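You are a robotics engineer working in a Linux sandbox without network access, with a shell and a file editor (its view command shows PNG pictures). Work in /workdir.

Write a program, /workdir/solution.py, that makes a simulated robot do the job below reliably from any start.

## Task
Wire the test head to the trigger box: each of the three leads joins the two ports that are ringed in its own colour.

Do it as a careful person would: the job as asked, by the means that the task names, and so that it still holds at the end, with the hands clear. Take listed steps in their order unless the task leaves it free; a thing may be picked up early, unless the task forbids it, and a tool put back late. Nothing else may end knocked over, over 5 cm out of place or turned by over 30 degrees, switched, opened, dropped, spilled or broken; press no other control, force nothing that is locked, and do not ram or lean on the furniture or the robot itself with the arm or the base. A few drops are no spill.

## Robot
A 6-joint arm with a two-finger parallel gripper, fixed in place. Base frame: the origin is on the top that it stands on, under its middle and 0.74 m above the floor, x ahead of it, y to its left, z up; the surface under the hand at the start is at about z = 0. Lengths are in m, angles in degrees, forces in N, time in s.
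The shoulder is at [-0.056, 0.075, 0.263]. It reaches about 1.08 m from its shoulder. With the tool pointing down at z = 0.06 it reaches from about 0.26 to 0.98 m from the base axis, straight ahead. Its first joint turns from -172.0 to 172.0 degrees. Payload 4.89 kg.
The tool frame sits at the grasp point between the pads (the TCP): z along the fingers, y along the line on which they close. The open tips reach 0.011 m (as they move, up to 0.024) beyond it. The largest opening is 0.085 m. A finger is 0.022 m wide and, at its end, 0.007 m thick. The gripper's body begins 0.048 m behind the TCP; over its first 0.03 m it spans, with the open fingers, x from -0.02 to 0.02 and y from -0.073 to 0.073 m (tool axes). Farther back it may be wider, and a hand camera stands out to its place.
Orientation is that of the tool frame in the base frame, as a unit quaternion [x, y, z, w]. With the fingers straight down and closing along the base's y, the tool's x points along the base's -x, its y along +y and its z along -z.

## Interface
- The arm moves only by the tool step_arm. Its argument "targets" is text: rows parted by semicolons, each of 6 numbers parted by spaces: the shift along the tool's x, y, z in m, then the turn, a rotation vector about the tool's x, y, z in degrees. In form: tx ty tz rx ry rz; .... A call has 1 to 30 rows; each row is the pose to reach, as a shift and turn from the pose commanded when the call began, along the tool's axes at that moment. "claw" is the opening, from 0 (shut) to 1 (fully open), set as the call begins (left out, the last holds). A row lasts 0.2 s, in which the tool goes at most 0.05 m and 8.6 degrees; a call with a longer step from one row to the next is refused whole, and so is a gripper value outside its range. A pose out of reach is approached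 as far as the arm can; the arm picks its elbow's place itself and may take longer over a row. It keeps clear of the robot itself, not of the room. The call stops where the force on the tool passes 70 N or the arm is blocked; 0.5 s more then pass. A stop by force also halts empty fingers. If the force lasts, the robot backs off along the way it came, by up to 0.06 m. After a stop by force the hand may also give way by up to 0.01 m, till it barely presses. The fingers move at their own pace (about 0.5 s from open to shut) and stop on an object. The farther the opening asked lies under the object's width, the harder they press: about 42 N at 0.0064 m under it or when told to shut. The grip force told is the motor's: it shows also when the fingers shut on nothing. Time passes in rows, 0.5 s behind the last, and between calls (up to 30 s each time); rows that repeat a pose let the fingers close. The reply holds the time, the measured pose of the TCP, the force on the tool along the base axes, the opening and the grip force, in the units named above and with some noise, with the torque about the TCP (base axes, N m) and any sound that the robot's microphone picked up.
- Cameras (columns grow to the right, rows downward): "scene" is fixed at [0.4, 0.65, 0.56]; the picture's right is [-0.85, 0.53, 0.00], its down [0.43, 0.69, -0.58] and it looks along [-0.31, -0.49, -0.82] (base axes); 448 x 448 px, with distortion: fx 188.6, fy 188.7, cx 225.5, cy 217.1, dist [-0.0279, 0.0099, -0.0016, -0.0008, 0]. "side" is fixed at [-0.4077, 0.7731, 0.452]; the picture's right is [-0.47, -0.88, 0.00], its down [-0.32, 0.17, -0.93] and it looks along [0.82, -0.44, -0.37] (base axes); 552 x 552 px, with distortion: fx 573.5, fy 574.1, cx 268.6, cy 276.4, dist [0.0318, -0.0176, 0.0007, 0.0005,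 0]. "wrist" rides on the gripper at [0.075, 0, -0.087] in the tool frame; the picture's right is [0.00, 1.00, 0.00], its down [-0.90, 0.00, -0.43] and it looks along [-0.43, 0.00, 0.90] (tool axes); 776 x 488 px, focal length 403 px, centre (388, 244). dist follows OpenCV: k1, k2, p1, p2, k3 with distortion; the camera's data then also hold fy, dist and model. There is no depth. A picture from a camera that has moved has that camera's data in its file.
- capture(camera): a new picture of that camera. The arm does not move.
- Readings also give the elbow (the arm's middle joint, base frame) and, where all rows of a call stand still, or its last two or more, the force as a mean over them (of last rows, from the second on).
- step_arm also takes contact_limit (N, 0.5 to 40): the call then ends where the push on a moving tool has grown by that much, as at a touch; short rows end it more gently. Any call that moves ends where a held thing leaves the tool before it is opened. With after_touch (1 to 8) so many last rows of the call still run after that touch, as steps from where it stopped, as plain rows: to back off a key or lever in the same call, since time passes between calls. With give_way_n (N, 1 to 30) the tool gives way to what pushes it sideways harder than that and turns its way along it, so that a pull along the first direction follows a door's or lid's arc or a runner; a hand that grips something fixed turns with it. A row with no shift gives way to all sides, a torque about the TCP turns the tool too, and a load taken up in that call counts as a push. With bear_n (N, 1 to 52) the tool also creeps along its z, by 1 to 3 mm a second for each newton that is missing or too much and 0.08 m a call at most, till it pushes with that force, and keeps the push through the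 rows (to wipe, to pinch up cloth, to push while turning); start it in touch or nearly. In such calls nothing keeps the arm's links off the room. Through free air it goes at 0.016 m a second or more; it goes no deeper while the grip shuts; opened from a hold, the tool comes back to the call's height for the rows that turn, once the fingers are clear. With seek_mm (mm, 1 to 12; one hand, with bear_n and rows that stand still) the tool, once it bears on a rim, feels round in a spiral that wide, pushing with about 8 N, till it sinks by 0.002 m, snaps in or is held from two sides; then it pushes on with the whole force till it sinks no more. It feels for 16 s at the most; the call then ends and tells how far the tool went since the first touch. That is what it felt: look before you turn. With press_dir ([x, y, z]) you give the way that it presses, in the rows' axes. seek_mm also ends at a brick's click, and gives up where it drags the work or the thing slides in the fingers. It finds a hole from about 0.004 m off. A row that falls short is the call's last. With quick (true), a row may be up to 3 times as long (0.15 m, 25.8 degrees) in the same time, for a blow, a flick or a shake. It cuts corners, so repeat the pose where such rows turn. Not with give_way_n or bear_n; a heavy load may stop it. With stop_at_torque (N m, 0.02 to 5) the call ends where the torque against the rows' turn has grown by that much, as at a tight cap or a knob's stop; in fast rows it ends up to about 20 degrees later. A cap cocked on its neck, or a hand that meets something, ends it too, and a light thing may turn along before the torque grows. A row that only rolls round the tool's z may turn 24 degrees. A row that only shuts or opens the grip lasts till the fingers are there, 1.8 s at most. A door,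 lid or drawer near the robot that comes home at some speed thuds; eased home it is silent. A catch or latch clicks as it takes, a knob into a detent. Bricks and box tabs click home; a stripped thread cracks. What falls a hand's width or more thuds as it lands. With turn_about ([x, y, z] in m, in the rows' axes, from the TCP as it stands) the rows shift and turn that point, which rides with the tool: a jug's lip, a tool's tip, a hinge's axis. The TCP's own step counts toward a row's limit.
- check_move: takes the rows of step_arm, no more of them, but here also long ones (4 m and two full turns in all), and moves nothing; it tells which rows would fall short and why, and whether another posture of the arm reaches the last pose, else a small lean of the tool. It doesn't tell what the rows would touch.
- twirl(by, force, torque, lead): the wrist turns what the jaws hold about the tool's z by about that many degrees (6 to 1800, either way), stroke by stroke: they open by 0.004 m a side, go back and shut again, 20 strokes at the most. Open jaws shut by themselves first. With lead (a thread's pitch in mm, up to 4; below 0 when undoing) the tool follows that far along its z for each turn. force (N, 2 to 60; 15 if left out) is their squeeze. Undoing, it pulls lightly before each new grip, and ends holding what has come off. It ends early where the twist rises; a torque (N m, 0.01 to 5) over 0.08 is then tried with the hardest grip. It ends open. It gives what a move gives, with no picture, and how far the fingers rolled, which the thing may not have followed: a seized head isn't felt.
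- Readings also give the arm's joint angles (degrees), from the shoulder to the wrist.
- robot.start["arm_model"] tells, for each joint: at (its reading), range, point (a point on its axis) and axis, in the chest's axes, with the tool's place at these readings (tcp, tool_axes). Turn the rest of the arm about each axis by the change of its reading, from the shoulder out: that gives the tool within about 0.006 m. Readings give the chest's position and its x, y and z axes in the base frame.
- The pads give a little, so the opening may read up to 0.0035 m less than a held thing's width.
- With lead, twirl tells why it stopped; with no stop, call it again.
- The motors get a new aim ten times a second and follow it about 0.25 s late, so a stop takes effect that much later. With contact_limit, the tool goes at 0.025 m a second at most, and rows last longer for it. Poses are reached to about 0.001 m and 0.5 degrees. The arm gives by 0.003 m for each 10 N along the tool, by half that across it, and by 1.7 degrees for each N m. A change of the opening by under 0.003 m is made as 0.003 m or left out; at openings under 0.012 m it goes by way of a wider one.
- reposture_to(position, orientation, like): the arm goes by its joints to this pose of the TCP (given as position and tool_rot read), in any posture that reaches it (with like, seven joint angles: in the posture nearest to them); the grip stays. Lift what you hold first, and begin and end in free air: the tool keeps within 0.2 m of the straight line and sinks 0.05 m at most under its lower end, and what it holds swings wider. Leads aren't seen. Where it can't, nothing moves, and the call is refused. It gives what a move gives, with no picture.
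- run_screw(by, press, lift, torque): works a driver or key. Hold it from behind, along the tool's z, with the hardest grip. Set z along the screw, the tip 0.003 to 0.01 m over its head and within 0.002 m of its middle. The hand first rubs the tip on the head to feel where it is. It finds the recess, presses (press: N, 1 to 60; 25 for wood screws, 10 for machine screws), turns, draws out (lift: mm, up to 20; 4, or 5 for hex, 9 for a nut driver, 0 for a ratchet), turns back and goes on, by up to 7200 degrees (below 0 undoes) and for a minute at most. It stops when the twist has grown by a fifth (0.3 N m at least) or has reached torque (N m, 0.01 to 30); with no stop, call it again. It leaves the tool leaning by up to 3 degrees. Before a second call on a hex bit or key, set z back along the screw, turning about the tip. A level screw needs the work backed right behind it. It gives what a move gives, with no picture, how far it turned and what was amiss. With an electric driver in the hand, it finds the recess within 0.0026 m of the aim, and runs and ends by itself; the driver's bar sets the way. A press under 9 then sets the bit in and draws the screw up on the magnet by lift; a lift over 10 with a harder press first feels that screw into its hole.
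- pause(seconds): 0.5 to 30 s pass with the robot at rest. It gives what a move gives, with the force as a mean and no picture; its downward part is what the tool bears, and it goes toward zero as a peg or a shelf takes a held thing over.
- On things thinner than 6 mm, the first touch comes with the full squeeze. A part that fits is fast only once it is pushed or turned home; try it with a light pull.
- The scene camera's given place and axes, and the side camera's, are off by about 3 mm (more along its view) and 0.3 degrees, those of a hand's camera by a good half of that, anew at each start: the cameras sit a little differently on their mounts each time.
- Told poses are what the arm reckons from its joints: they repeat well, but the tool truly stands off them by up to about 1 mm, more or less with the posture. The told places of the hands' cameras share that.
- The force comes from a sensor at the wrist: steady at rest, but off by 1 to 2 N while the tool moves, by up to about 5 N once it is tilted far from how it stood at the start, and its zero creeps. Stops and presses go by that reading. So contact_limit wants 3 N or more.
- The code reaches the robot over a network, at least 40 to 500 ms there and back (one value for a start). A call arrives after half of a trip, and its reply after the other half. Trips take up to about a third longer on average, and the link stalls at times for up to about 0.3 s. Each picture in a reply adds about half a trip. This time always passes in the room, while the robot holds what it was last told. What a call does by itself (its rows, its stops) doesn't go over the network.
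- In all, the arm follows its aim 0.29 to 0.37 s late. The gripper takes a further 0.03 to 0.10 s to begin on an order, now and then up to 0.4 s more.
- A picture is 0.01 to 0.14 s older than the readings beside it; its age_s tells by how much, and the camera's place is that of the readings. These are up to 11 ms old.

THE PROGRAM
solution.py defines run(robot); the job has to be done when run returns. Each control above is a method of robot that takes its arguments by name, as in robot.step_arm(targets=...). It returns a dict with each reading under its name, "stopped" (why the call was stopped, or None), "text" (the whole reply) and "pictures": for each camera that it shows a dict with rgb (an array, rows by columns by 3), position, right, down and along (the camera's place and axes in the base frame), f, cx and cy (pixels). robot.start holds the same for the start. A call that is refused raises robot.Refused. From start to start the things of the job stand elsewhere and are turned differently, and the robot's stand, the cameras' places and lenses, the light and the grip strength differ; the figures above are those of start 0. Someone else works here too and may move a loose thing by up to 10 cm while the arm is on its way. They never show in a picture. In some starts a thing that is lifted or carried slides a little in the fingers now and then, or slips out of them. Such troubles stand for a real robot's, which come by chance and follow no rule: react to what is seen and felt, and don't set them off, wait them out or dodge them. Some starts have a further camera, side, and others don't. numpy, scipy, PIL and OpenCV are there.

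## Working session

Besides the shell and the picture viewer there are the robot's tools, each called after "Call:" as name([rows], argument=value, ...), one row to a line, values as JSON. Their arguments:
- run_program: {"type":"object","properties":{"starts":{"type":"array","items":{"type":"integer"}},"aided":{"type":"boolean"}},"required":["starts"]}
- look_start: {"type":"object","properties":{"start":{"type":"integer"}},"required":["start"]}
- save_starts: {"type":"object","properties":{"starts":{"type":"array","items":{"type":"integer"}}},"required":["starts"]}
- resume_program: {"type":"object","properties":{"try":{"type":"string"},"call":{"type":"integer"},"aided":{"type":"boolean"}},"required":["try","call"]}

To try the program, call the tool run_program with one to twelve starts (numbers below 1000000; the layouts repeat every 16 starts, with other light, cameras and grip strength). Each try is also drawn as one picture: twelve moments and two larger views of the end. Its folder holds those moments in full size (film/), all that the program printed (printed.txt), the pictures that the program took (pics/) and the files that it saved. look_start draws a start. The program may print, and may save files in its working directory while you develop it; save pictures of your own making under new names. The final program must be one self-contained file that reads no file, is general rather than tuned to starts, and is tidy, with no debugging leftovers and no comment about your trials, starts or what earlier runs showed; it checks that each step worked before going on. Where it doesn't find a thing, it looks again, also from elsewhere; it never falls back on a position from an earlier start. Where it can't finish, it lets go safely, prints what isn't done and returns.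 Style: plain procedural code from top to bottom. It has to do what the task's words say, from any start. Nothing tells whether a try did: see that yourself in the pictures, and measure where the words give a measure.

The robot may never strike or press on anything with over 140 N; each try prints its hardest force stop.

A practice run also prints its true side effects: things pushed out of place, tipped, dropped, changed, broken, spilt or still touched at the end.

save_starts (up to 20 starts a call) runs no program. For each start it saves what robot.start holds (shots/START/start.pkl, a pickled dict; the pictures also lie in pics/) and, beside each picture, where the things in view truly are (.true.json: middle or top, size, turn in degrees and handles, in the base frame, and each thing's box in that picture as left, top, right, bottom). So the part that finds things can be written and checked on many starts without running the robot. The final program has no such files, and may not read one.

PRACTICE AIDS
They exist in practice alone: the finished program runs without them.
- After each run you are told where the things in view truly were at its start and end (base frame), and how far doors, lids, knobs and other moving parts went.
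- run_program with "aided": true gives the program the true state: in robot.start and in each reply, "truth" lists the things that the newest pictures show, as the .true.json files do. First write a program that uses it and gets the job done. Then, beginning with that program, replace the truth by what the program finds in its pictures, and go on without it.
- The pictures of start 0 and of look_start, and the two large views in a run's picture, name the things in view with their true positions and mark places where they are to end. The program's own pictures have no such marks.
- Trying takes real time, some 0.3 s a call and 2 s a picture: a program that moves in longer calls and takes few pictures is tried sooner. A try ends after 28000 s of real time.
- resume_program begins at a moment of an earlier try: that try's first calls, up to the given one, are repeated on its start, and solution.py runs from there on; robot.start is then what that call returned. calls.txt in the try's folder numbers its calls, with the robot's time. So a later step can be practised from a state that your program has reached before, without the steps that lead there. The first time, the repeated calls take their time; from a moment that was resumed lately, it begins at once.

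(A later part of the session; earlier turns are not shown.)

View /workdir/v/scene.png

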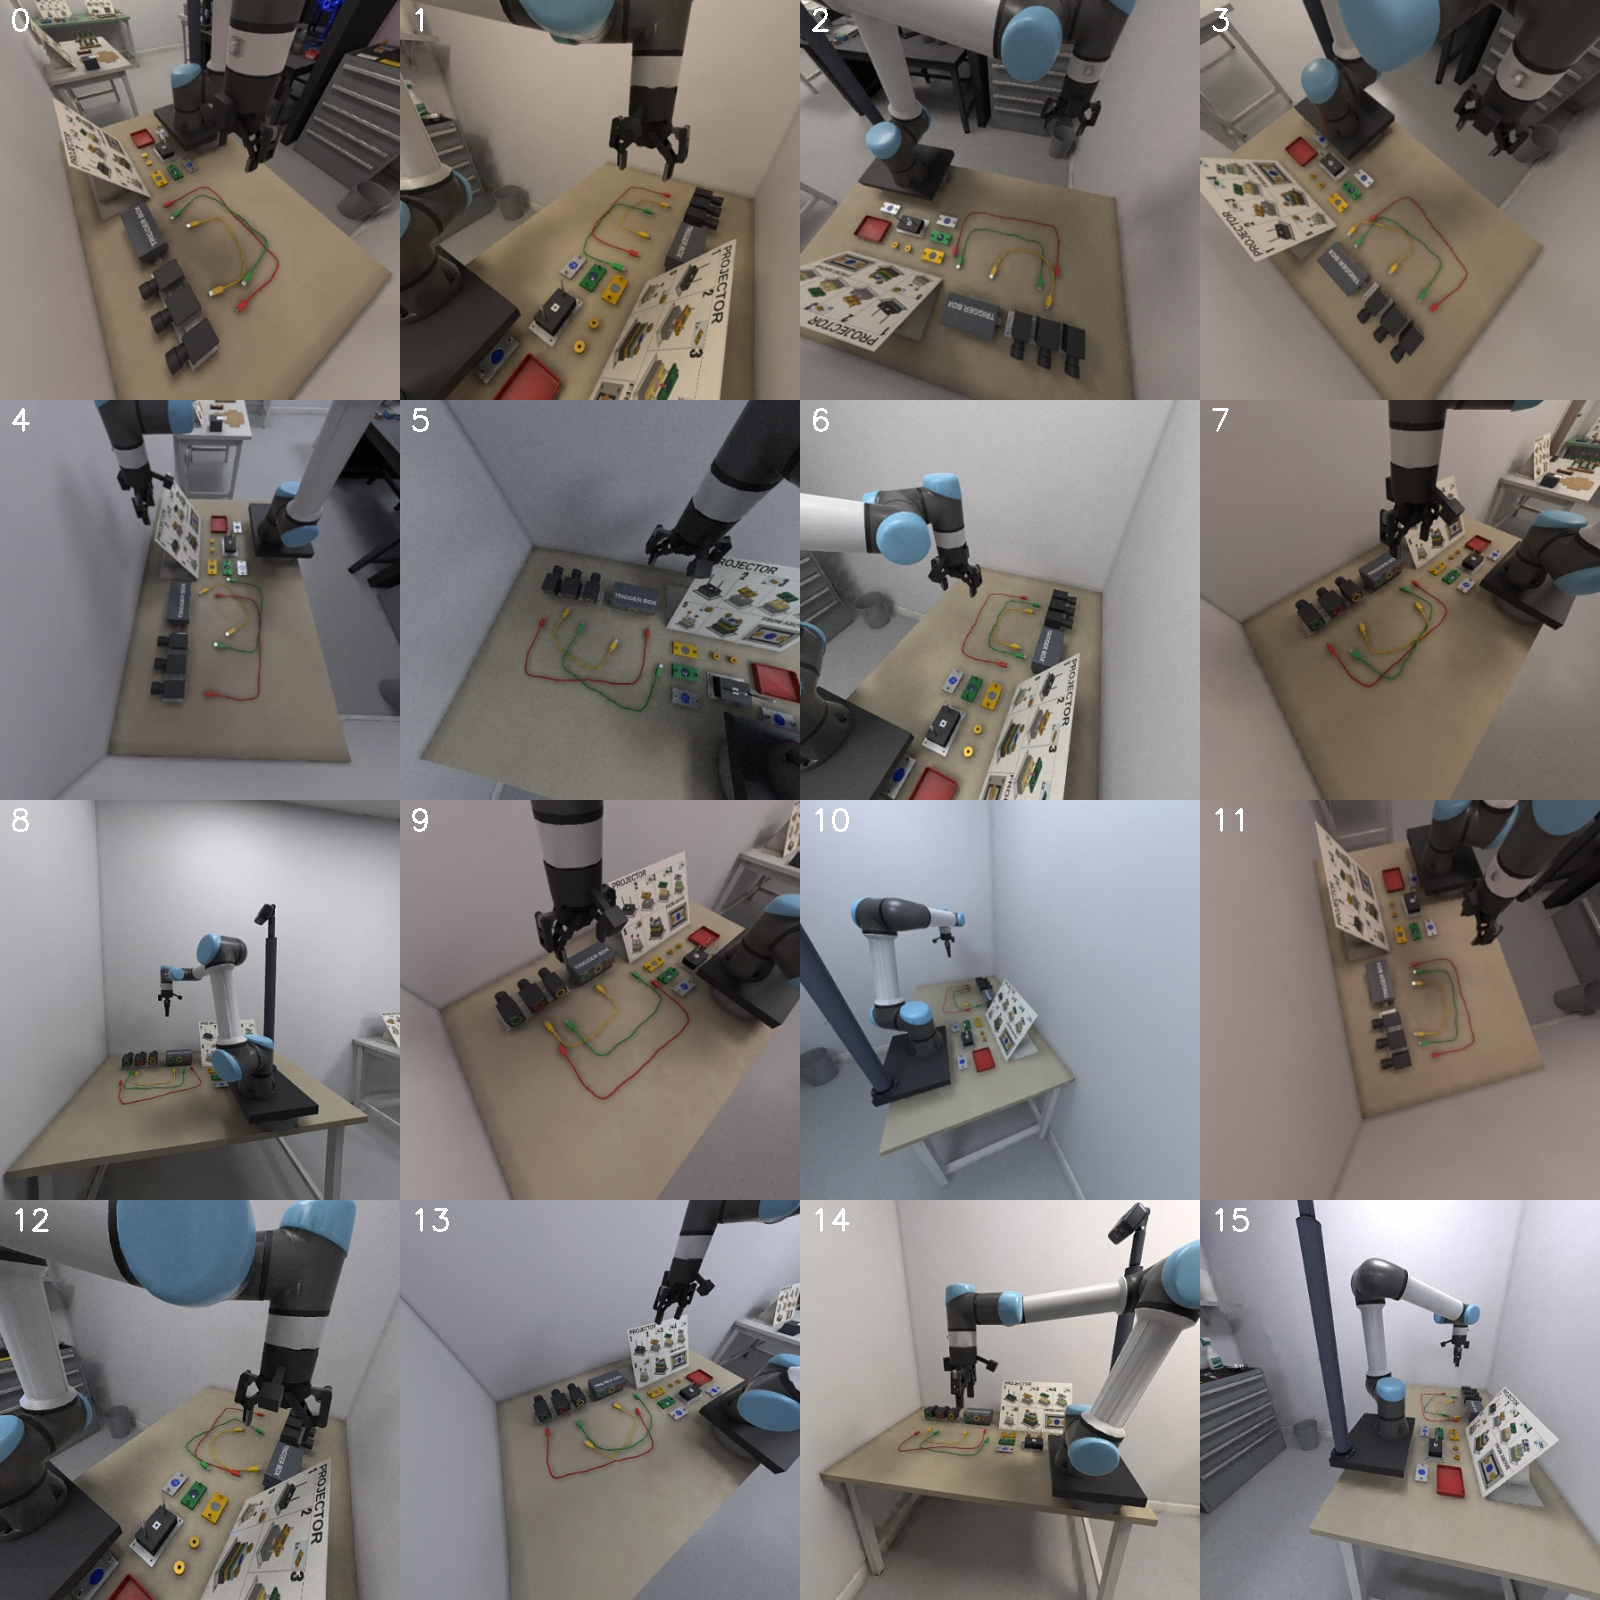

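View /workdir/v/side.png

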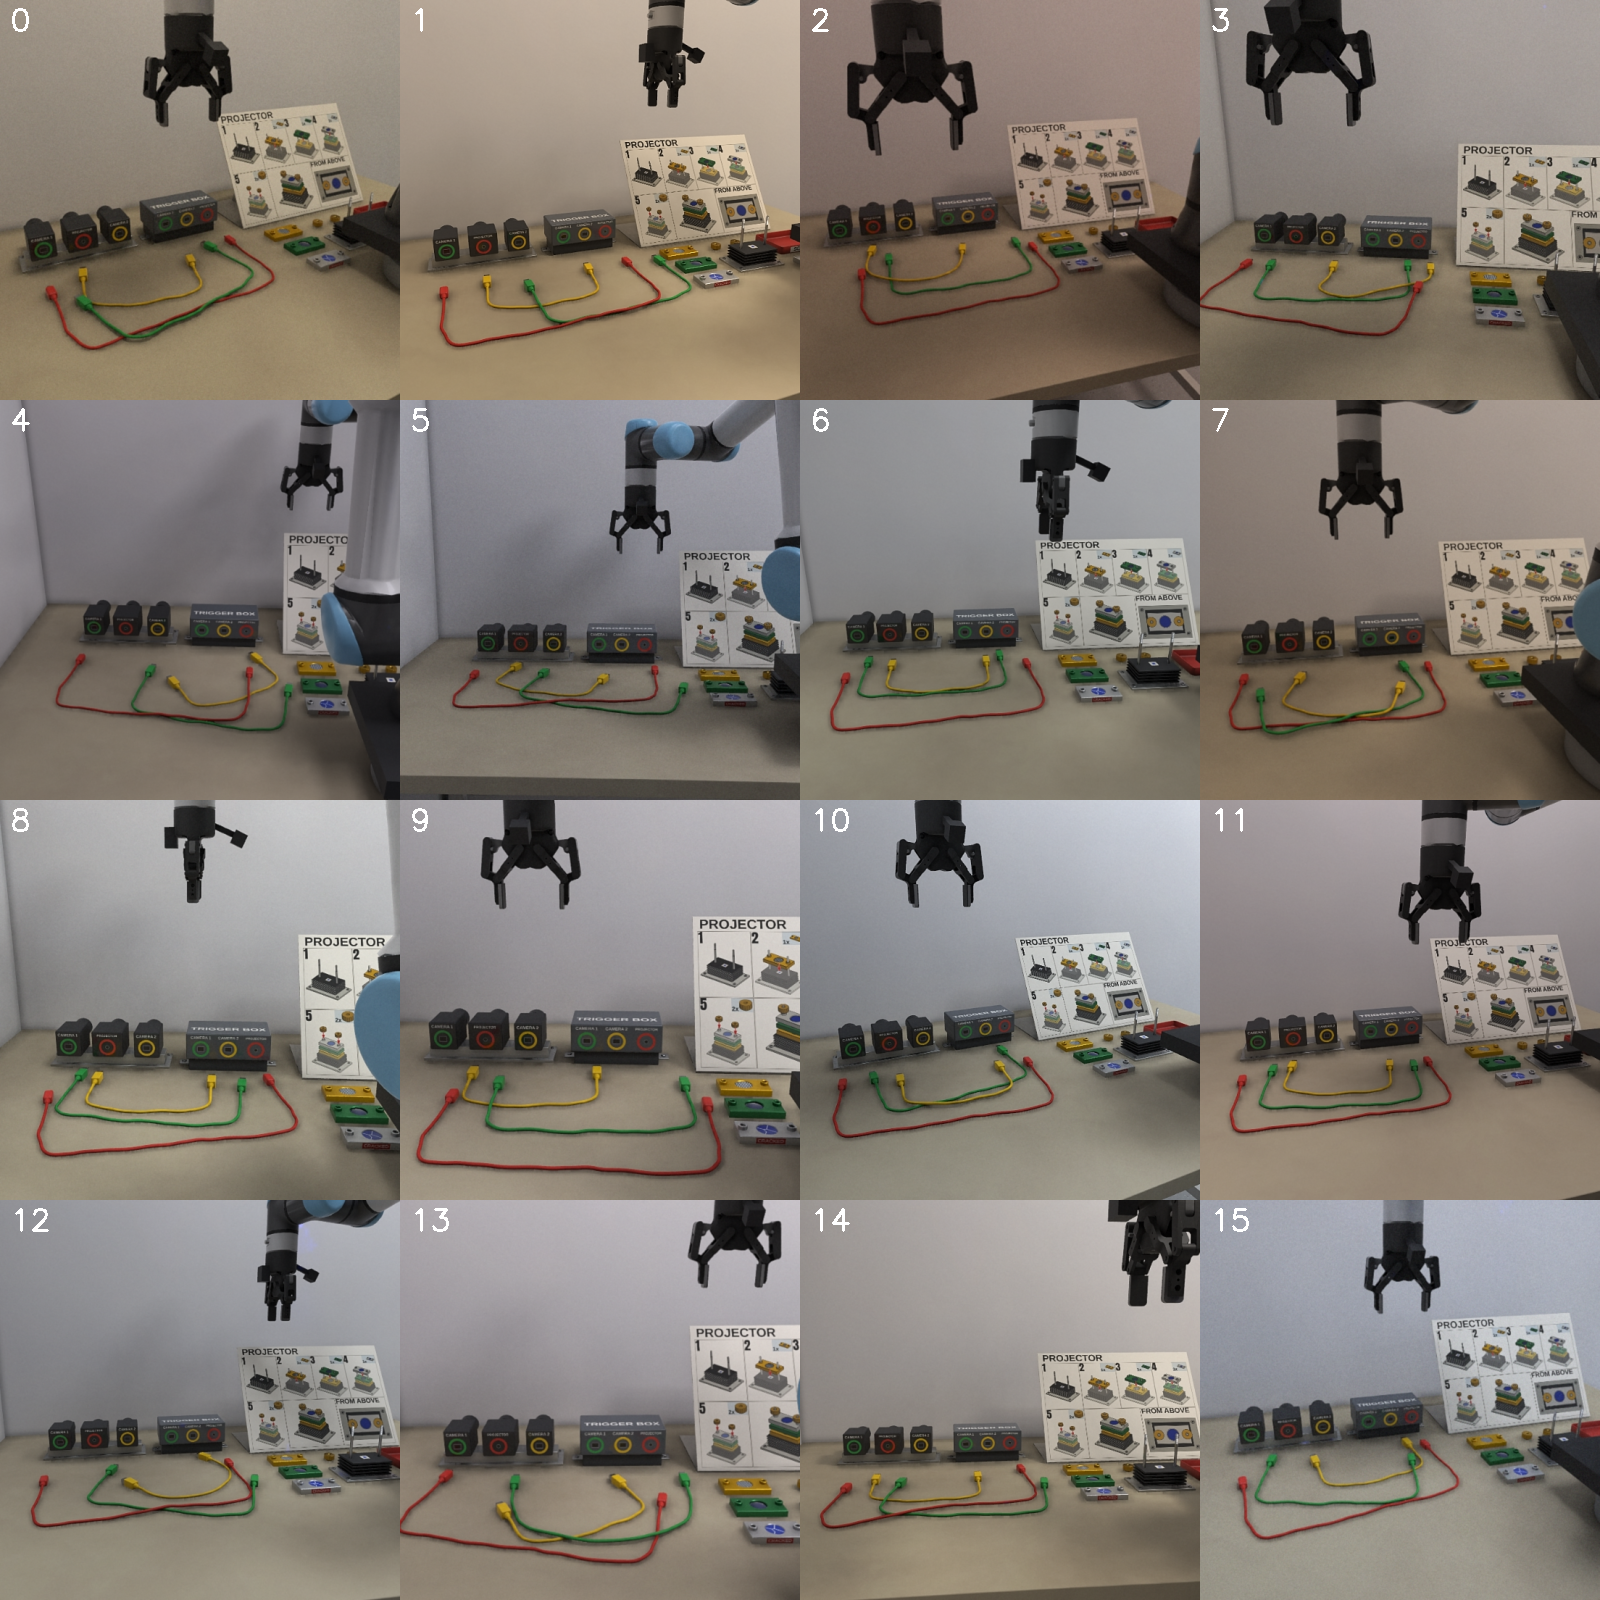

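```bash
cd /workdir; cat > base.py <<'EOF'
import numpy as np, cv2, pickle
from scipy.spatial.transform import Rotation as Rot, Slerp

def pose(r):
    return np.array(r['position'], float), Rot.from_quat(r['tool_rot']).as_matrix()

def down(yaw, tilt=0.0):
    """camera looks along heading yaw; tilt leans the fingers forward"""
    return (Rot.from_euler('z', yaw, degrees=True) * Rot.from_euler('y', 180 - tilt, degrees=True)).as_matrix()

class A: pass
S = A()
def brief(r, tag=''):
    print(tag, 't', r['t'], 'p', r['position'], 'q', r['tool_rot'], 'F', r['wrist_force'], 'M', r['moment'], 'op', r['opening'], r['finger_force'], 'stop', r['stopped'])

def goto(robot, p, R, step=0.04, turn=7.0, hold=0, **kw):
    p0, R0 = S.cmd
    dp = R0.T @ (np.array(p) - p0)
    rv = Rot.from_matrix(R0.T @ R).as_rotvec(degrees=True)
    n = max(1, int(np.ceil(max(np.linalg.norm(dp) / step, np.linalg.norm(rv) / turn))))
    if n + hold > 30:
        k = 24 / n
        goto(robot, p0 + (np.array(p) - p0) * k, R0 @ Rot.from_rotvec(rv * k, degrees=True).as_matrix(), step * 1.001, turn * 1.001, 0, **kw)
        return goto(robot, p, R, step, turn, hold, **kw)
    rows = [np.r_[dp, rv] * (i + 1) / n for i in range(n)] + [np.r_[dp, rv]] * hold
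    r = robot.step_arm(targets='; '.join(' '.join(f'{v:.5f}' for v in row) for row in rows), **kw)
    S.cmd = (np.array(p, float), R) if not r['stopped'] else pose(r)
    S.r = r
    return r
EOF
cat base.py > solution.py; cat >> solution.py <<'EOF'

def run(robot):
    S.cmd = pose(robot.start)
    print(robot.start.get('truth'))
    shots = []
    def shot(tag):
        r = robot.capture(camera='wrist')
        print(tag, r['text'], list(r['pictures']))
        shots.append((tag, r))
    r = goto(robot, [0.30, 0.46, 0.15], down(0)); print(r['text'], list(r['pictures']), r.keys())
    shot('a')
    for y in (0.38, 0.62):
        for x, z, t in ((0.33, 0.08, 0), (0.39, 0.06, 30), (0.41, 0.05, 0)):
            r = goto(robot, [x, y, z], down(0, t), claw=0.6); brief(r)
            shot(f'{y} {x}')
        goto(robot, [0.33, y, 0.1], down(0))
    for p in ([0.338, 0.634], [0.302, 0.702], [0.323, 0.35]):
        r = goto(robot, [p[0], p[1], 0.06], down(0)); brief(r)
        r = goto(robot, [p[0]+0.02, p[1], 0.035], down(0)); brief(r)
        shot('plug')
        r = goto(robot, [p[0], p[1], 0.06], down(0)); brief(r)
    pickle.dump(shots, open('shots.pkl', 'wb'))
EOF
```

```text
(no output)
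```

Call:
run_program(starts=[0], aided=true)

```text
start 0: the program ran to its end; ended at 27 s after 28 calls; force stops 2, the hardest at 92 N; side effects: none; picture: runs/002_start0/film.png
truly, at the start (base frame, m): red lead middle [0.172, 0.489, 0.003]; red plug middle [0.302, 0.702, 0.008], turned -86.0 degrees; red plug middle [0.328, 0.293, 0.008], turned -89.0 degrees; green lead middle [0.168, 0.471, 0.006]; green plug middle [0.243, 0.656, 0.008], turned -74.0 degrees; green plug middle [0.323, 0.35, 0.008], turned -75.0 degrees; yellow lead middle [0.224, 0.544, 0.003]; yellow plug middle [0.338, 0.634, 0.008], turned -103.0 degrees; yellow plug middle [0.288, 0.418, 0.008], turned -103.0 degrees; lens plate middle [0.228, 0.155, 0.009], turned -90.0 degrees; cracked filter middle [0.153, 0.155, 0.009], turned -90.0 degrees
truly, at the end (base frame, m): red lead middle [0.172, 0.489, 0.003]; red plug middle [0.302, 0.702, 0.008], turned -86.0 degrees; red plug middle [0.328, 0.293, 0.008], turned -89.0 degrees; green lead middle [0.168, 0.471, 0.006]; green plug middle [0.243, 0.656, 0.008], turned -74.0 degrees; green plug middle [0.323, 0.35, 0.008], turned -75.0 degrees; yellow lead middle [0.224, 0.544, 0.003]; yellow plug middle [0.338, 0.634, 0.008], turned -103.0 degrees; yellow plug middle [0.288, 0.418, 0.008], turned -103.0 degrees; grating plate middle [0.303, 0.155, 0.009], turned -90.0 degrees; lens plate middle [0.228, 0.155, 0.009], turned -90.0 degrees; cracked filter middle [0.153, 0.155, 0.009], turned -90.0 degrees; rod thumb nut middle [0.303, 0.045, 0.008], turned 90.0 degrees; projector leaflet middle [0.467, 0.015, 0.133], turned -90.0 degrees; rod thumb nut middle [0.303, -0.015, 0.008], turned 90.0 degrees
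n', 'chest axes', 'truth', 'pictures'])
a taken ['wrist']
 t 3.4 p [0.3299, 0.3796, 0.0799] q [0.0, 1.0, 0.001, -0.001] F [0.1, 0.7, 0.3] M [-0.11, 0.02, 0.01] op 0.0513 0.0 stop None
0.38 0.33 taken ['wrist']
 t 5.8 p [0.3783, 0.3792, 0.0619] q [0.0, 0.967, -0.002, 0.253] F [-35.1, -1.2, 8.6] M [-0.01, 0.36, -0.15] op 0.0495 7.9 stop None
0.38 0.39 taken ['wrist']
 t 7.3 p [0.3826, 0.3801, 0.0628] q [-0.001, 0.992, -0.006, 0.126] F [-4.2, 0.0, -4.6] M [-0.16, 0.66, 0.21] op 0.0516 0.0 stop stopped in row 5: the force on the tool passed its limit at 92 N (the readings are from after the stop); the commanded pose is now the measured one
0.38 0.41 taken ['wrist']
 t 10.9 p [0.3294, 0.6198, 0.0817] q [-0.002, 1.0, -0.003, 0.001] F [-0.2, 0.1, -0.1] M [-0.01, -0.03, -0.01] op 0.0516 0.0 stop None
0.62 0.33 taken ['wrist']
 t 13.3 p [0.3788, 0.6206, 0.0639] q [0.004, 0.968, -0.002, 0.251] F [-29.5, 2.4, 4.4] M [-0.13, 0.26, -1.11] op 0.0513 33.4 stop None
0.62 0.39 taken ['wrist']
 t 15.2 p [0.3872, 0.6235, 0.0678] q [0.02, 0.999, -0.014, 0.022] F [-3.6, 8.7, 0.2] M [0.06, 0.04, -0.2] op 0.0507 4.6 stop stopped in row 5: the force on the tool passed its limit at 89 N (the readings are from after the stop); the commanded pose is now the measured one
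0.62 0.41 taken ['wrist']
 t 17.6 p [0.338, 0.6344, 0.0599] q [0.002, 1.0, 0.0, 0.001] F [0.2, 0.0, 0.2] M [0.0, 0.02, 0.0] op 0.0519 0.0 stop None
 t 18.5 p [0.3582, 0.6342, 0.0352] q [0.002, 1.0, 0.0, 0.0] F [0.1, 0.1, 0.3] M [-0.01, -0.01, 0.0] op 0.0519 0.0 stop None
plug taken ['wrist']
 t 19.5 p [0.3385, 0.6343, 0.0602] q [0.002, 1.0, 0.001, 0.002] F [0.1, 0.0, -0.5] M [0.01, 0.01, -0.01] op 0.0519 0.1 stop None
 t 20.6 p [0.3019, 0.7021, 0.0598] q [0.002, 1.0, -0.002, 0.002] F [0.0, -0.4, -0.3] M [0.07, 0.0, -0.01] op 0.0519 0.1 stop None
 t 21.5 p [0.3222, 0.7022, 0.0348] q [0.002, 1.0, 0.0, 0.0] F [-0.1, 0.3, -0.1] M [-0.03, -0.01, 0.01] op 0.0519 0.0 stop None
plug taken ['wrist']
 t 22.6 p [0.3022, 0.7016, 0.0601] q [0.002, 1.0, 0.001, 0.002] F [0.5, 0.0, -0.4] M [0.0, 0.07, -0.01] op 0.0519 0.1 stop None
 t 25.1 p [0.3223, 0.3498, 0.0601] q [0.002, 1.0, 0.003, 0.001] F [-0.2, 0.5, -0.7] M [-0.08, -0.02, -0.01] op 0.0519 0.0 stop None
 t 26.0 p [0.3429, 0.3499, 0.0353] q [0.002, 1.0, 0.0, 0.0] F [-0.4, 0.3, 0.5] M [-0.06, -0.06, 0.0] op 0.0519 0.1 stop None
plug taken ['wrist']
 t 27.0 p [0.3227, 0.3499, 0.0595] q [0.002, 1.0, 0.001, 0.002] F [0.3, 0.4, -0.5] M [-0.06, 0.06, -0.02] op 0.0519 0.0 stop None
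```

```bash
cd /workdir; ls -R runs/002_start0 | head -80; cat runs/002_start0/calls.txt | cut -c1-200 | head; head -c 5000 runs/002_start0/printed.txt | tail -c 1500
```

```text
runs/002_start0:
calls.txt
film
film.png
pics
printed.txt
shots.pkl
solution.py

runs/002_start0/film:
00_0s.png
01_6s.png
02_6s.png
03_11s.png
04_11s.png
05_16s.png
06_16s.png
07_22s.png
08_22s.png
09_27s.png
10_27s.png
11_27s.png

runs/002_start0/pics:
000_scene.json
000_scene.png
000_side.json
000_side.png
000_wrist.json
000_wrist.png
002_wrist.json
002_wrist.png
004_wrist.json
004_wrist.png
007_wrist.json
007_wrist.png
009_wrist.json
009_wrist.png
013_wrist.json
013_wrist.png
015_wrist.json
015_wrist.png
017_wrist.json
017_wrist.png
022_wrist.json
022_wrist.png
027_wrist.json
027_wrist.png
031_wrist.json
031_wrist.png
1 1.9 s step_arm
2 2.0 s capture
3 3.4 s step_arm
4 3.5 s capture
5 5.8 s step_arm
6 5.9 s capture
7 7.3 s step_arm
8 7.4 s capture
9 8.8 s step_arm
10 10.9 s step_arm
 [0.3872, 0.6235, 0.0678] q [0.02, 0.999, -0.014, 0.022] F [-3.6, 8.7, 0.2] M [0.06, 0.04, -0.2] op 0.0507 4.6 stop stopped in row 5: the force on the tool passed its limit at 89 N (the readings are from after the stop); the commanded pose is now the measured one
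0.62 0.41 taken ['wrist']
 t 17.6 p [0.338, 0.6344, 0.0599] q [0.002, 1.0, 0.0, 0.001] F [0.2, 0.0, 0.2] M [0.0, 0.02, 0.0] op 0.0519 0.0 stop None
 t 18.5 p [0.3582, 0.6342, 0.0352] q [0.002, 1.0, 0.0, 0.0] F [0.1, 0.1, 0.3] M [-0.01, -0.01, 0.0] op 0.0519 0.0 stop None
plug taken ['wrist']
 t 19.5 p [0.3385, 0.6343, 0.0602] q [0.002, 1.0, 0.001, 0.002] F [0.1, 0.0, -0.5] M [0.01, 0.01, -0.01] op 0.0519 0.1 stop None
 t 20.6 p [0.3019, 0.7021, 0.0598] q [0.002, 1.0, -0.002, 0.002] F [0.0, -0.4, -0.3] M [0.07, 0.0, -0.01] op 0.0519 0.1 stop None
 t 21.5 p [0.3222, 0.7022, 0.0348] q [0.002, 1.0, 0.0, 0.0] F [-0.1, 0.3, -0.1] M [-0.03, -0.01, 0.01] op 0.0519 0.0 stop None
plug taken ['wrist']
 t 22.6 p [0.3022, 0.7016, 0.0601] q [0.002, 1.0, 0.001, 0.002] F [0.5, 0.0, -0.4] M [0.0, 0.07, -0.01] op 0.0519 0.1 stop None
 t 25.1 p [0.3223, 0.3498, 0.0601] q [0.002, 1.0, 0.003, 0.001] F [-0.2, 0.5, -0.7] M [-0.08, -0.02, -0.01] op 0.0519 0.0 stop None
 t 26.0 p [0.3429, 0.3499, 0.0353] q [0.002, 1.0, 0.0, 0.0] F [-0.4, 0.3, 0.5] M [-0.06, -0.06, 0.0] op 0.0519 0.1 stop None
plug taken ['wrist']
 t 27.0 p [0.3227, 0.3499, 0.0595] q [0.002, 1.0, 0.001, 0.002] F [0.3, 0.4, -0.5] M [-0.06, 0.06, -0.02] op 0.0519 0.0 stop None
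```

```bash
cd /workdir; grep -A22 -m1 '^t: ' runs/002_start0/printed.txt | cut -c1-300; cat > mont.py <<'EOF'
import sys, cv2, numpy as np
out, cols, sc = sys.argv[1], int(sys.argv[2]), float(sys.argv[3])
ims = []
for f in sys.argv[4:]:
    im = cv2.imread(f); im = cv2.resize(im, None, fx=sc, fy=sc, interpolation=cv2.INTER_AREA if sc < 1 else cv2.INTER_CUBIC)
    cv2.putText(im, f.split('/')[-1][:12], (5, 15), 0, 0.5, (255, 255, 255), 1); ims.append(im)
h = max(i.shape[0] for i in ims); w = max(i.shape[1] for i in ims)
ims = [cv2.copyMakeBorder(i, 0, h - i.shape[0], 0, w - i.shape[1], cv2.BORDER_CONSTANT) for i in ims]
while len(ims) % cols: ims.append(np.zeros_like(ims[0]))
cv2.imwrite(out, np.vstack([np.hstack(ims[i:i + cols]) for i in range(0, len(ims), cols)]))
EOF
cd runs/002_start0/pics; python3 ../../../mont.py /workdir/v/a.png 2 1 002_wrist.png 004_wrist.png 013_wrist.png 015_wrist.png 022_wrist.png 027_wrist.png
```

```text
t: 1.9
position: [0.3, 0.46, 0.1497]
tool_rot: [0.0, 1.0, -0.001, -0.001]
wrist_force: [0.1, 0.2, 0.1]
moment: [-0.04, 0.01, 0.01]
opening: 0.0852
finger_force: 0.2
joint angles: [47.5, 17.1, 0.0, 118.0, 134.9, 89.9, 47.5]
elbow: [0.1391, 0.097, 0.6692]
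joints allow a turn about the tool's z of: [120.0, -220.0]
chest position: [-0.0, -0.0001, 0.2631]
chest axes: [[1.0, 0.0, 0.0], [0.0, 1.0, 0.0], [0.0, 0.0, 1.0]] [] dict_keys(['stopped', 'text', 't', 'position', 'tool_rot', 'wrist_force', 'moment', 'opening', 'finger_force', 'joint angles', 'elbow', "joints allow a turn about the tool's z of", 'chest position', 'chest axes', 'truth', 'pictures']
a taken ['wrist']
 t 3.4 p [0.3299, 0.3796, 0.0799] q [0.0, 1.0, 0.001, -0.001] F [0.1, 0.7, 0.3] M [-0.11, 0.02, 0.01] op 0.0513 0.0 stop None
0.38 0.33 taken ['wrist']
 t 5.8 p [0.3783, 0.3792, 0.0619] q [0.0, 0.967, -0.002, 0.253] F [-35.1, -1.2, 8.6] M [-0.01, 0.36, -0.15] op 0.0495 7.9 stop None
0.38 0.39 taken ['wrist']
 t 7.3 p [0.3826, 0.3801, 0.0628] q [-0.001, 0.992, -0.006, 0.126] F [-4.2, 0.0, -4.6] M [-0.16, 0.66, 0.21] op 0.0516 0.0 stop stopped in row 5: the force on the tool passed its limit at 92 N (the readings are from after the stop); the commanded pose is now the measured one
0.38 0.41 taken ['wrist']
 t 10.9 p [0.3294, 0.6198, 0.0817] q [-0.002, 1.0, -0.003, 0.001] F [-0.2, 0.1, -0.1] M [-0.01, -0.03, -0.01] op 0.0516 0.0 stop None
0.62 0.33 taken ['wrist']
 t 13.3 p [0.3788, 0.6206, 0.0639] q [0.004, 0.968, -0.002, 0.251] F [-29.5, 2.4, 4.4] M [-0.13, 0.26, -1.11] op 0.0513 33.4 stop None
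0.62 0.39 taken ['wrist']
```

View /workdir/v/a.png

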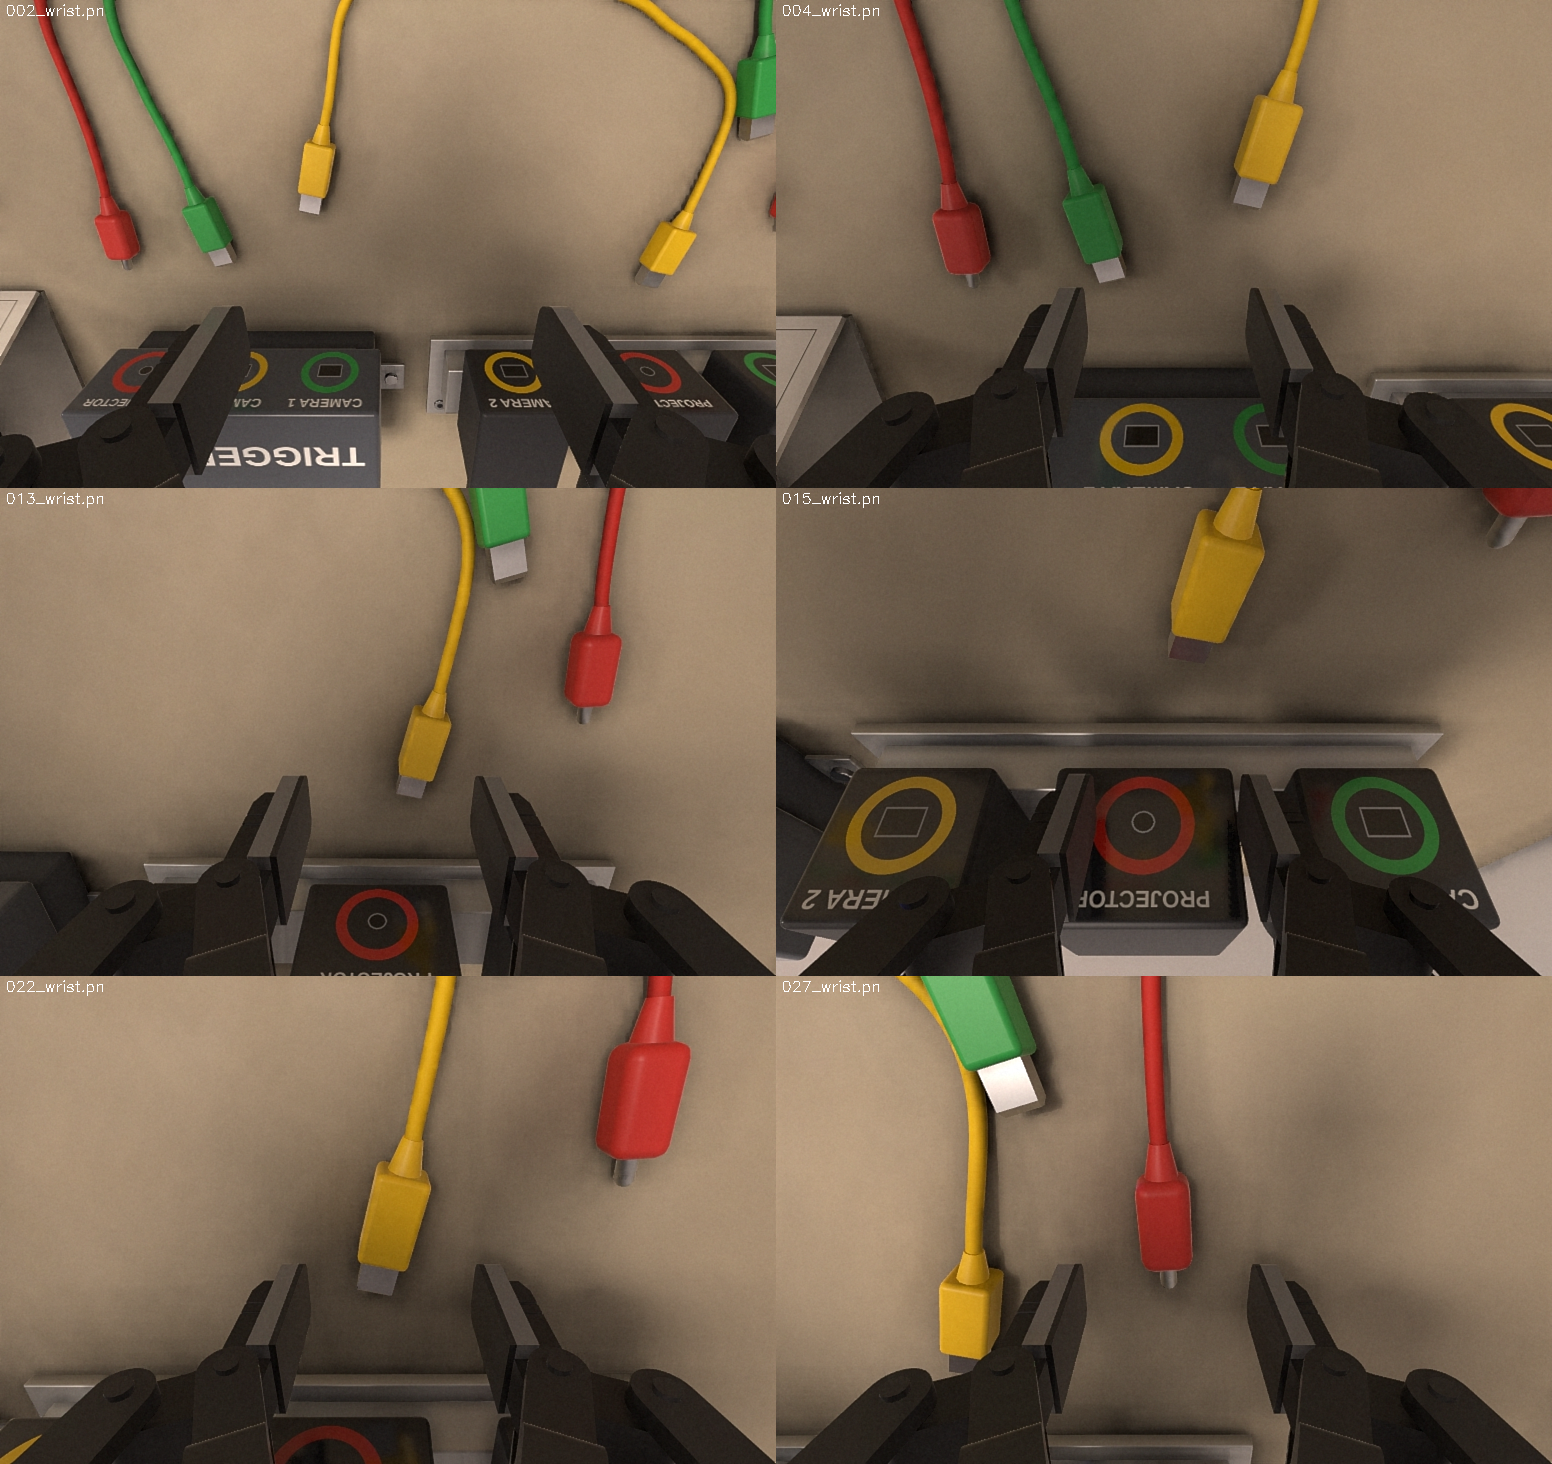

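```bash
cd /workdir; python3 -c "
import cv2,numpy as np
P='runs/002_start0/pics/'
def crop(f,x,y,w,h,s,g=1):
    im=cv2.imread(P+f)[y:y+h,x:x+w]
    im=np.clip(255*(im/255.)**(1/g),0,255).astype(np.uint8)
    return cv2.resize(im,None,fx=s,fy=s,interpolation=cv2.INTER_CUBIC)
a=np.hstack([crop('015_wrist.png',60,280,130,120,4,2),crop('015_wrist.png',305,280,130,120,4,2),crop('015_wrist.png',545,280,130,120,4,2)])
b=np.hstack([crop('004_wrist.png',300,368,130,120,4,2),crop('013_wrist.png',450,0,130,120,4,1.3),crop('027_wrist.png',160,30,130,120,4,1.3)])
c=np.hstack([crop('022_wrist.png',330,210,130,120,4,1.3),crop('027_wrist.png',330,210,130,120,4,1.3),crop('015_wrist.png',370,70,130,120,4,1.3)])
cv2.imwrite('v/a.png',np.vstack([a,b,c]))
"
```

```text
(no output)
```

View /workdir/v/a.png

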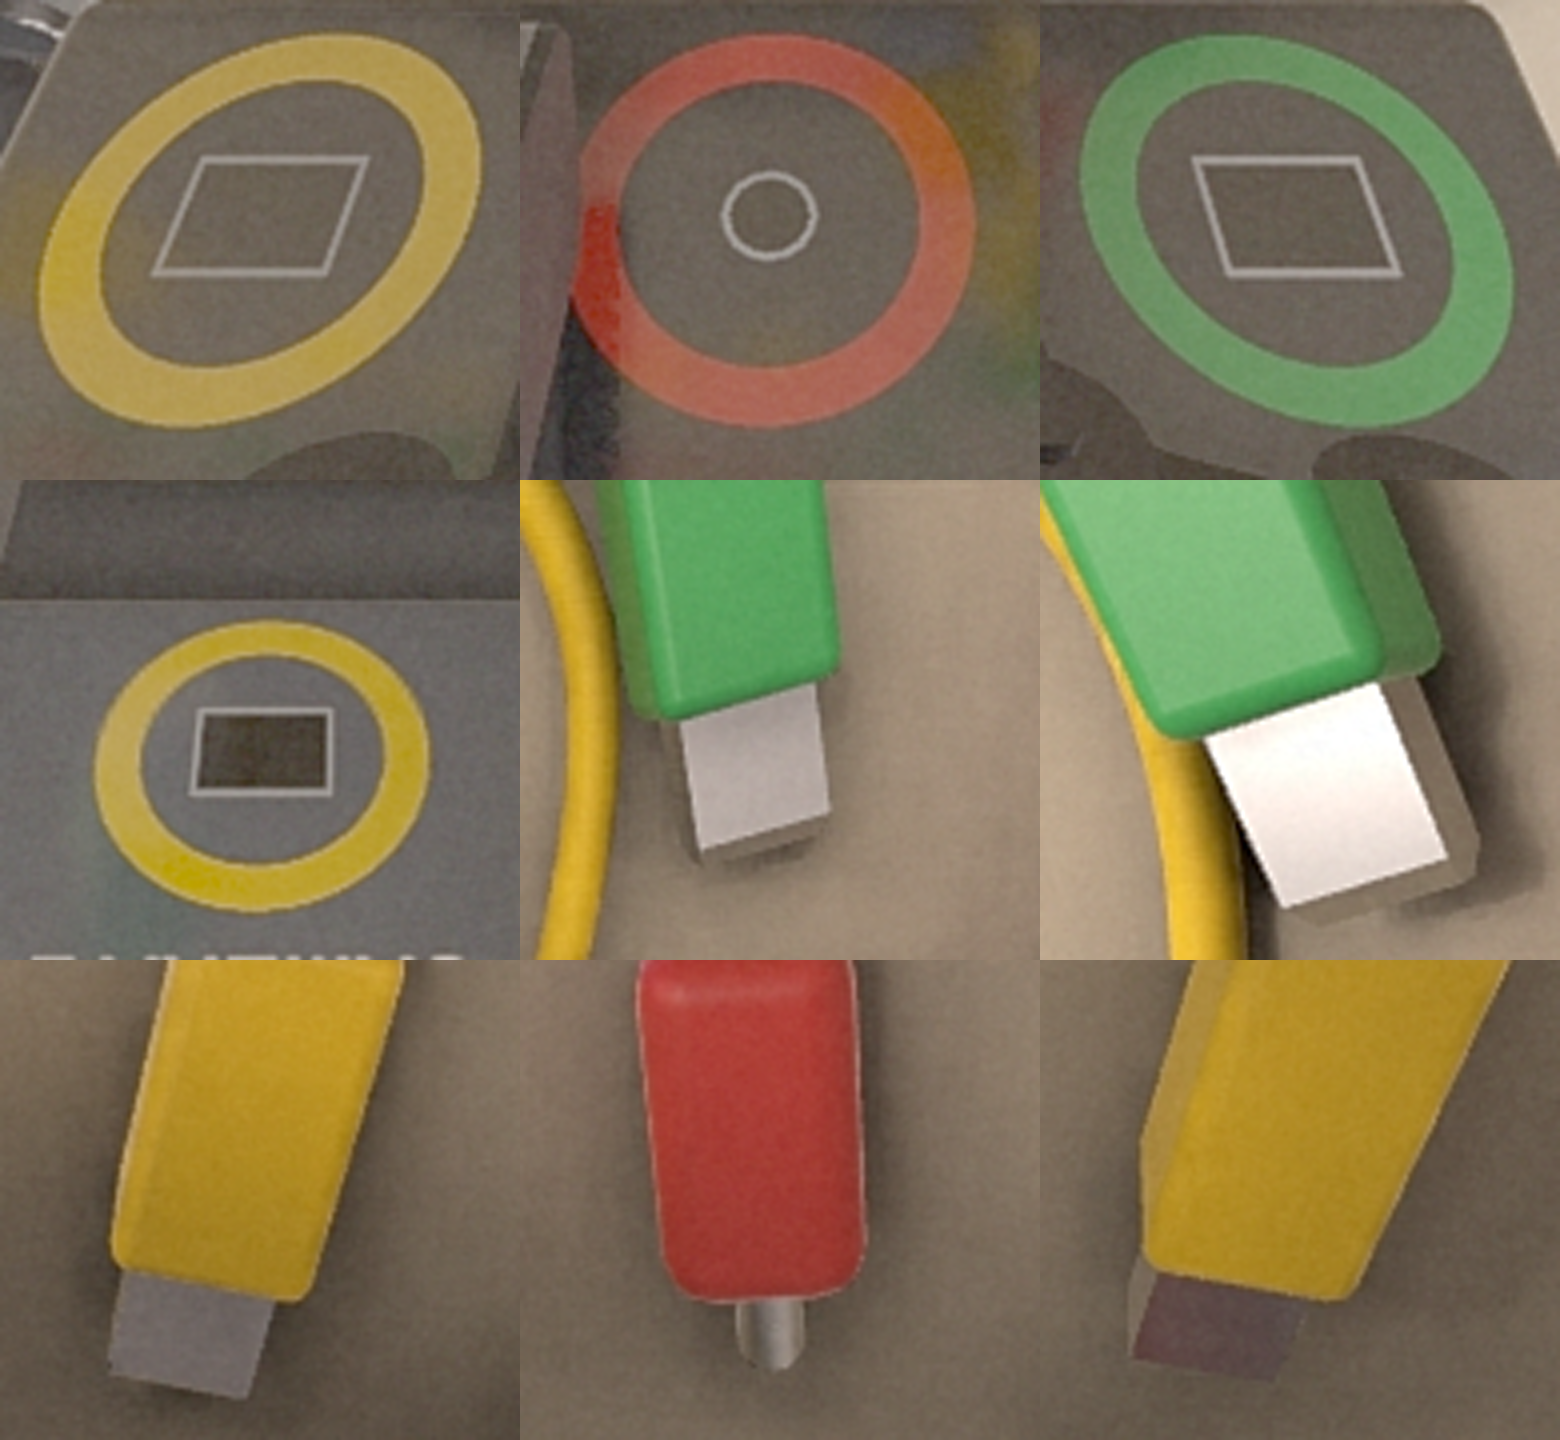

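```bash
cd /workdir; cat > geo.py <<'EOF'
import numpy as np, cv2, pickle, json
from scipy.spatial.transform import Rotation as Rot
def axes(c):
    M = np.array([c['right'], c['down'], c['along']], float).T
    u, _, vt = np.linalg.svd(M); return u @ vt
def proj(c, P):
    q = (np.asarray(P, float) - c['position']) @ axes(c)
    return np.stack([c['f'] * q[..., 0] / q[..., 2] + c['cx'] - .5, c['f'] * q[..., 1] / q[..., 2] + c['cy'] - .5], -1)
def ray(c, uv):
    uv = np.asarray(uv, float)
    d = np.stack([(uv[..., 0] - c['cx'] + .5) / c['f'], (uv[..., 1] - c['cy'] + .5) / c['f'], np.ones(uv.shape[:-1])], -1) @ axes(c).T
    return d
def onplane(c, uv, n, k):
    d = ray(c, uv); n = np.array(n, float)
    t = (k - np.dot(c['position'], n)) / (d @ n)
    return c['position'] + d * t[..., None]
def tri(obs):
    A = np.zeros((3, 3)); b = np.zeros(3)
    for c, uv in obs:
        d = ray(c, uv); d /= np.linalg.norm(d); M = np.eye(3) - np.outer(d, d); A += M; b += M @ c['position']
    X = np.linalg.solve(A, b)
    return X, [np.round(proj(c, X) - uv, 1) for c, uv in obs]
def load(p):
    c = json.load(open(p + '.json')); c = {k: (np.array(v) if isinstance(v, list) else v) for k, v in c.items()}
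    c['rgb'] = cv2.imread(p + '.png')[:, :, ::-1].copy(); return c
EOF
python3 -c "
from geo import *
np.set_printoptions(precision=4,suppress=True,linewidth=200)
for s in range(16):
    d=pickle.load(open(f'shots/{s}/start.pkl','rb')); c=d['pictures']['wrist']
    R=Rot.from_quat(d['tool_rot']).as_matrix()
    print(s,R.T@(c['position']-d['position']), R.T@c['along'], R.T@c['right'], c['age_s'])
for t,d in pickle.load(open('runs/002_start0/shots.pkl','rb')):
    print(list(d.keys())) ; break
P='runs/002_start0/pics/'
c0,c2,c4,c13,c15=[load(P+f'{i:03d}_wrist') for i in (0,2,4,13,15)]
print('box y',tri([(c0,(303,322.5)),(c4,(365.3,435.5))]))
print('box g',tri([(c0,(352,322.5)),(c2,(330,370.5))]))
print('head r',tri([(c2,(648,370.5)),(c13,(377,433)),(c15,(367.3,333.8))]))
print('head y',tri([(c0,(452,322.5)),(c2,(514,370.5)),(c15,(125.3,333.8))]))
print('head g',tri([(c0,(598,322.5)),(c15,(609.3,333.8))]))
print('edge',onplane(c0,(400,440),(0,0,1),0),onplane(c0,(690,430),(0,0,1),0))
"

```

```text
0 [ 0.0747  0.0009 -0.0879] [-0.4317  0.0012  0.902 ] [ 0.0003  1.     -0.0013] 0.038
1 [ 0.0756  0.0003 -0.0879] [-0.4301 -0.0003  0.9028] [0.0014 1.     0.001 ] 0.045
2 [ 0.0742 -0.0001 -0.0881] [-0.4304 -0.0005  0.9026] [0.0003 1.     0.0008] 0.023
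3 [ 0.0741 -0.0004 -0.0881] [-0.4302  0.0011  0.9027] [ 0.0013  1.     -0.0007] 0.095
4 [ 0.0761  0.0002 -0.0876] [-0.4316 -0.0004  0.9021] [-0.0006  1.      0.0002] 0.019
5 [ 0.0754  0.0008 -0.0878] [-0.4305 -0.      0.9025] [0.0014 1.     0.0007] 0.051
6 [ 0.0754 -0.0007 -0.0883] [-0.4311  0.0009  0.9024] [0.0029 1.     0.0004] 0.037
7 [ 0.0745  0.0003 -0.0881] [-0.4289  0.0006  0.9033] [ 0.      1.     -0.0006] 0.079
8 [ 0.0746  0.0006 -0.0879] [-0.43   -0.0022  0.9028] [-0.      1.      0.0024] 0.019
9 [ 0.0748 -0.0006 -0.0875] [-0.4295 -0.0012  0.9031] [-0.001   1.      0.0008] 0.044
10 [ 0.0753 -0.0011 -0.0878] [-0.4299  0.0006  0.9029] [-0.0006  1.     -0.001 ] 0.119
11 [ 0.0759 -0.0009 -0.0879] [-0.4309  0.0014  0.9025] [ 0.0004  1.     -0.0014] 0.098
12 [ 0.0759 -0.0004 -0.0879] [-0.4314 -0.0006  0.9022] [0.001  1.     0.0012] 0.039
13 [ 0.0748  0.0011 -0.0878] [-0.4316 -0.0018  0.9021] [-0.0011  1.      0.0014] 0.039
14 [ 0.0744 -0.0007 -0.088 ] [-0.4298  0.001   0.9029] [-0.0002  1.     -0.0011] 0.029
15 [ 0.0746 -0.0006 -0.0877] [-0.4298  0.001   0.9029] [ 0.0009  1.     -0.0007] 0.039
['stopped', 'text', 'taken', 'truth', 'pictures']
box y (array([0.3976, 0.3712, 0.0529]), [array([ 0.2, -0.1]), array([-0.6,  0.4])])
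box g (array([0.4014, 0.4253, 0.0485]), [array([0.4, 0.2]), array([-0.8, -0.4])])
head r (array([0.3981, 0.6167, 0.0523]), [array([-0.5, -0.2]), array([ 0.8, -0.6]), array([-0.3,  1.2])])
head y (array([0.3979, 0.5363, 0.0524]), [array([ 0.1, -0.3]), array([-0.6, -0.3]), array([0.9, 1.4])])
head g (array([0.3989, 0.6986, 0.0517]), [array([-0.4,  0.1]), array([1.2, 0.1])])
edge [ 0.653   0.4835 -0.    ] [0.6321 0.9124 0.    ]
```

Call:
save_starts(starts=[16,17,18,19,20,21,22,23,24,25,26,27,28,29,30,31])

```text
shots/16: start.pkl, pics/000_scene.true.json, pics/000_wrist.true.json, pics/000_side.true.json
shots/17: start.pkl, pics/000_scene.true.json, pics/000_wrist.true.json, pics/000_side.true.json
shots/18: start.pkl, pics/000_scene.true.json, pics/000_wrist.true.json, pics/000_side.true.json
shots/19: start.pkl, pics/000_scene.true.json, pics/000_wrist.true.json, pics/000_side.true.json
shots/20: start.pkl, pics/000_scene.true.json, pics/000_wrist.true.json, pics/000_side.true.json
shots/21: start.pkl, pics/000_scene.true.json, pics/000_wrist.true.json, pics/000_side.true.json
shots/22: start.pkl, pics/000_scene.true.json, pics/000_wrist.true.json, pics/000_side.true.json
shots/23: start.pkl, pics/000_scene.true.json, pics/000_wrist.true.json, pics/000_side.true.json
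shots/24: start.pkl, pics/000_scene.true.json, pics/000_wrist.true.json, pics/000_side.true.json
shots/25: start.pkl, pics/000_scene.true.json, pics/000_wrist.true.json, pics/000_side.true.json
shots/26: start.pkl, pics/000_scene.true.json, pics/000_wrist.true.json, pics/000_side.true.json
shots/27: start.pkl, pics/000_scene.true.json, pics/000_wrist.true.json, pics/000_side.true.json
shots/28: start.pkl, pics/000_scene.true.json, pics/000_wrist.true.json, pics/000_side.true.json
shots/29: start.pkl, pics/000_scene.true.json, pics/000_wrist.true.json, pics/000_side.true.json
shots/30: start.pkl, pics/000_scene.true.json, pics/000_wrist.true.json, pics/000_side.true.json
shots/31: start.pkl, pics/000_scene.true.json, pics/000_wrist.true.json, pics/000_side.true.json
```

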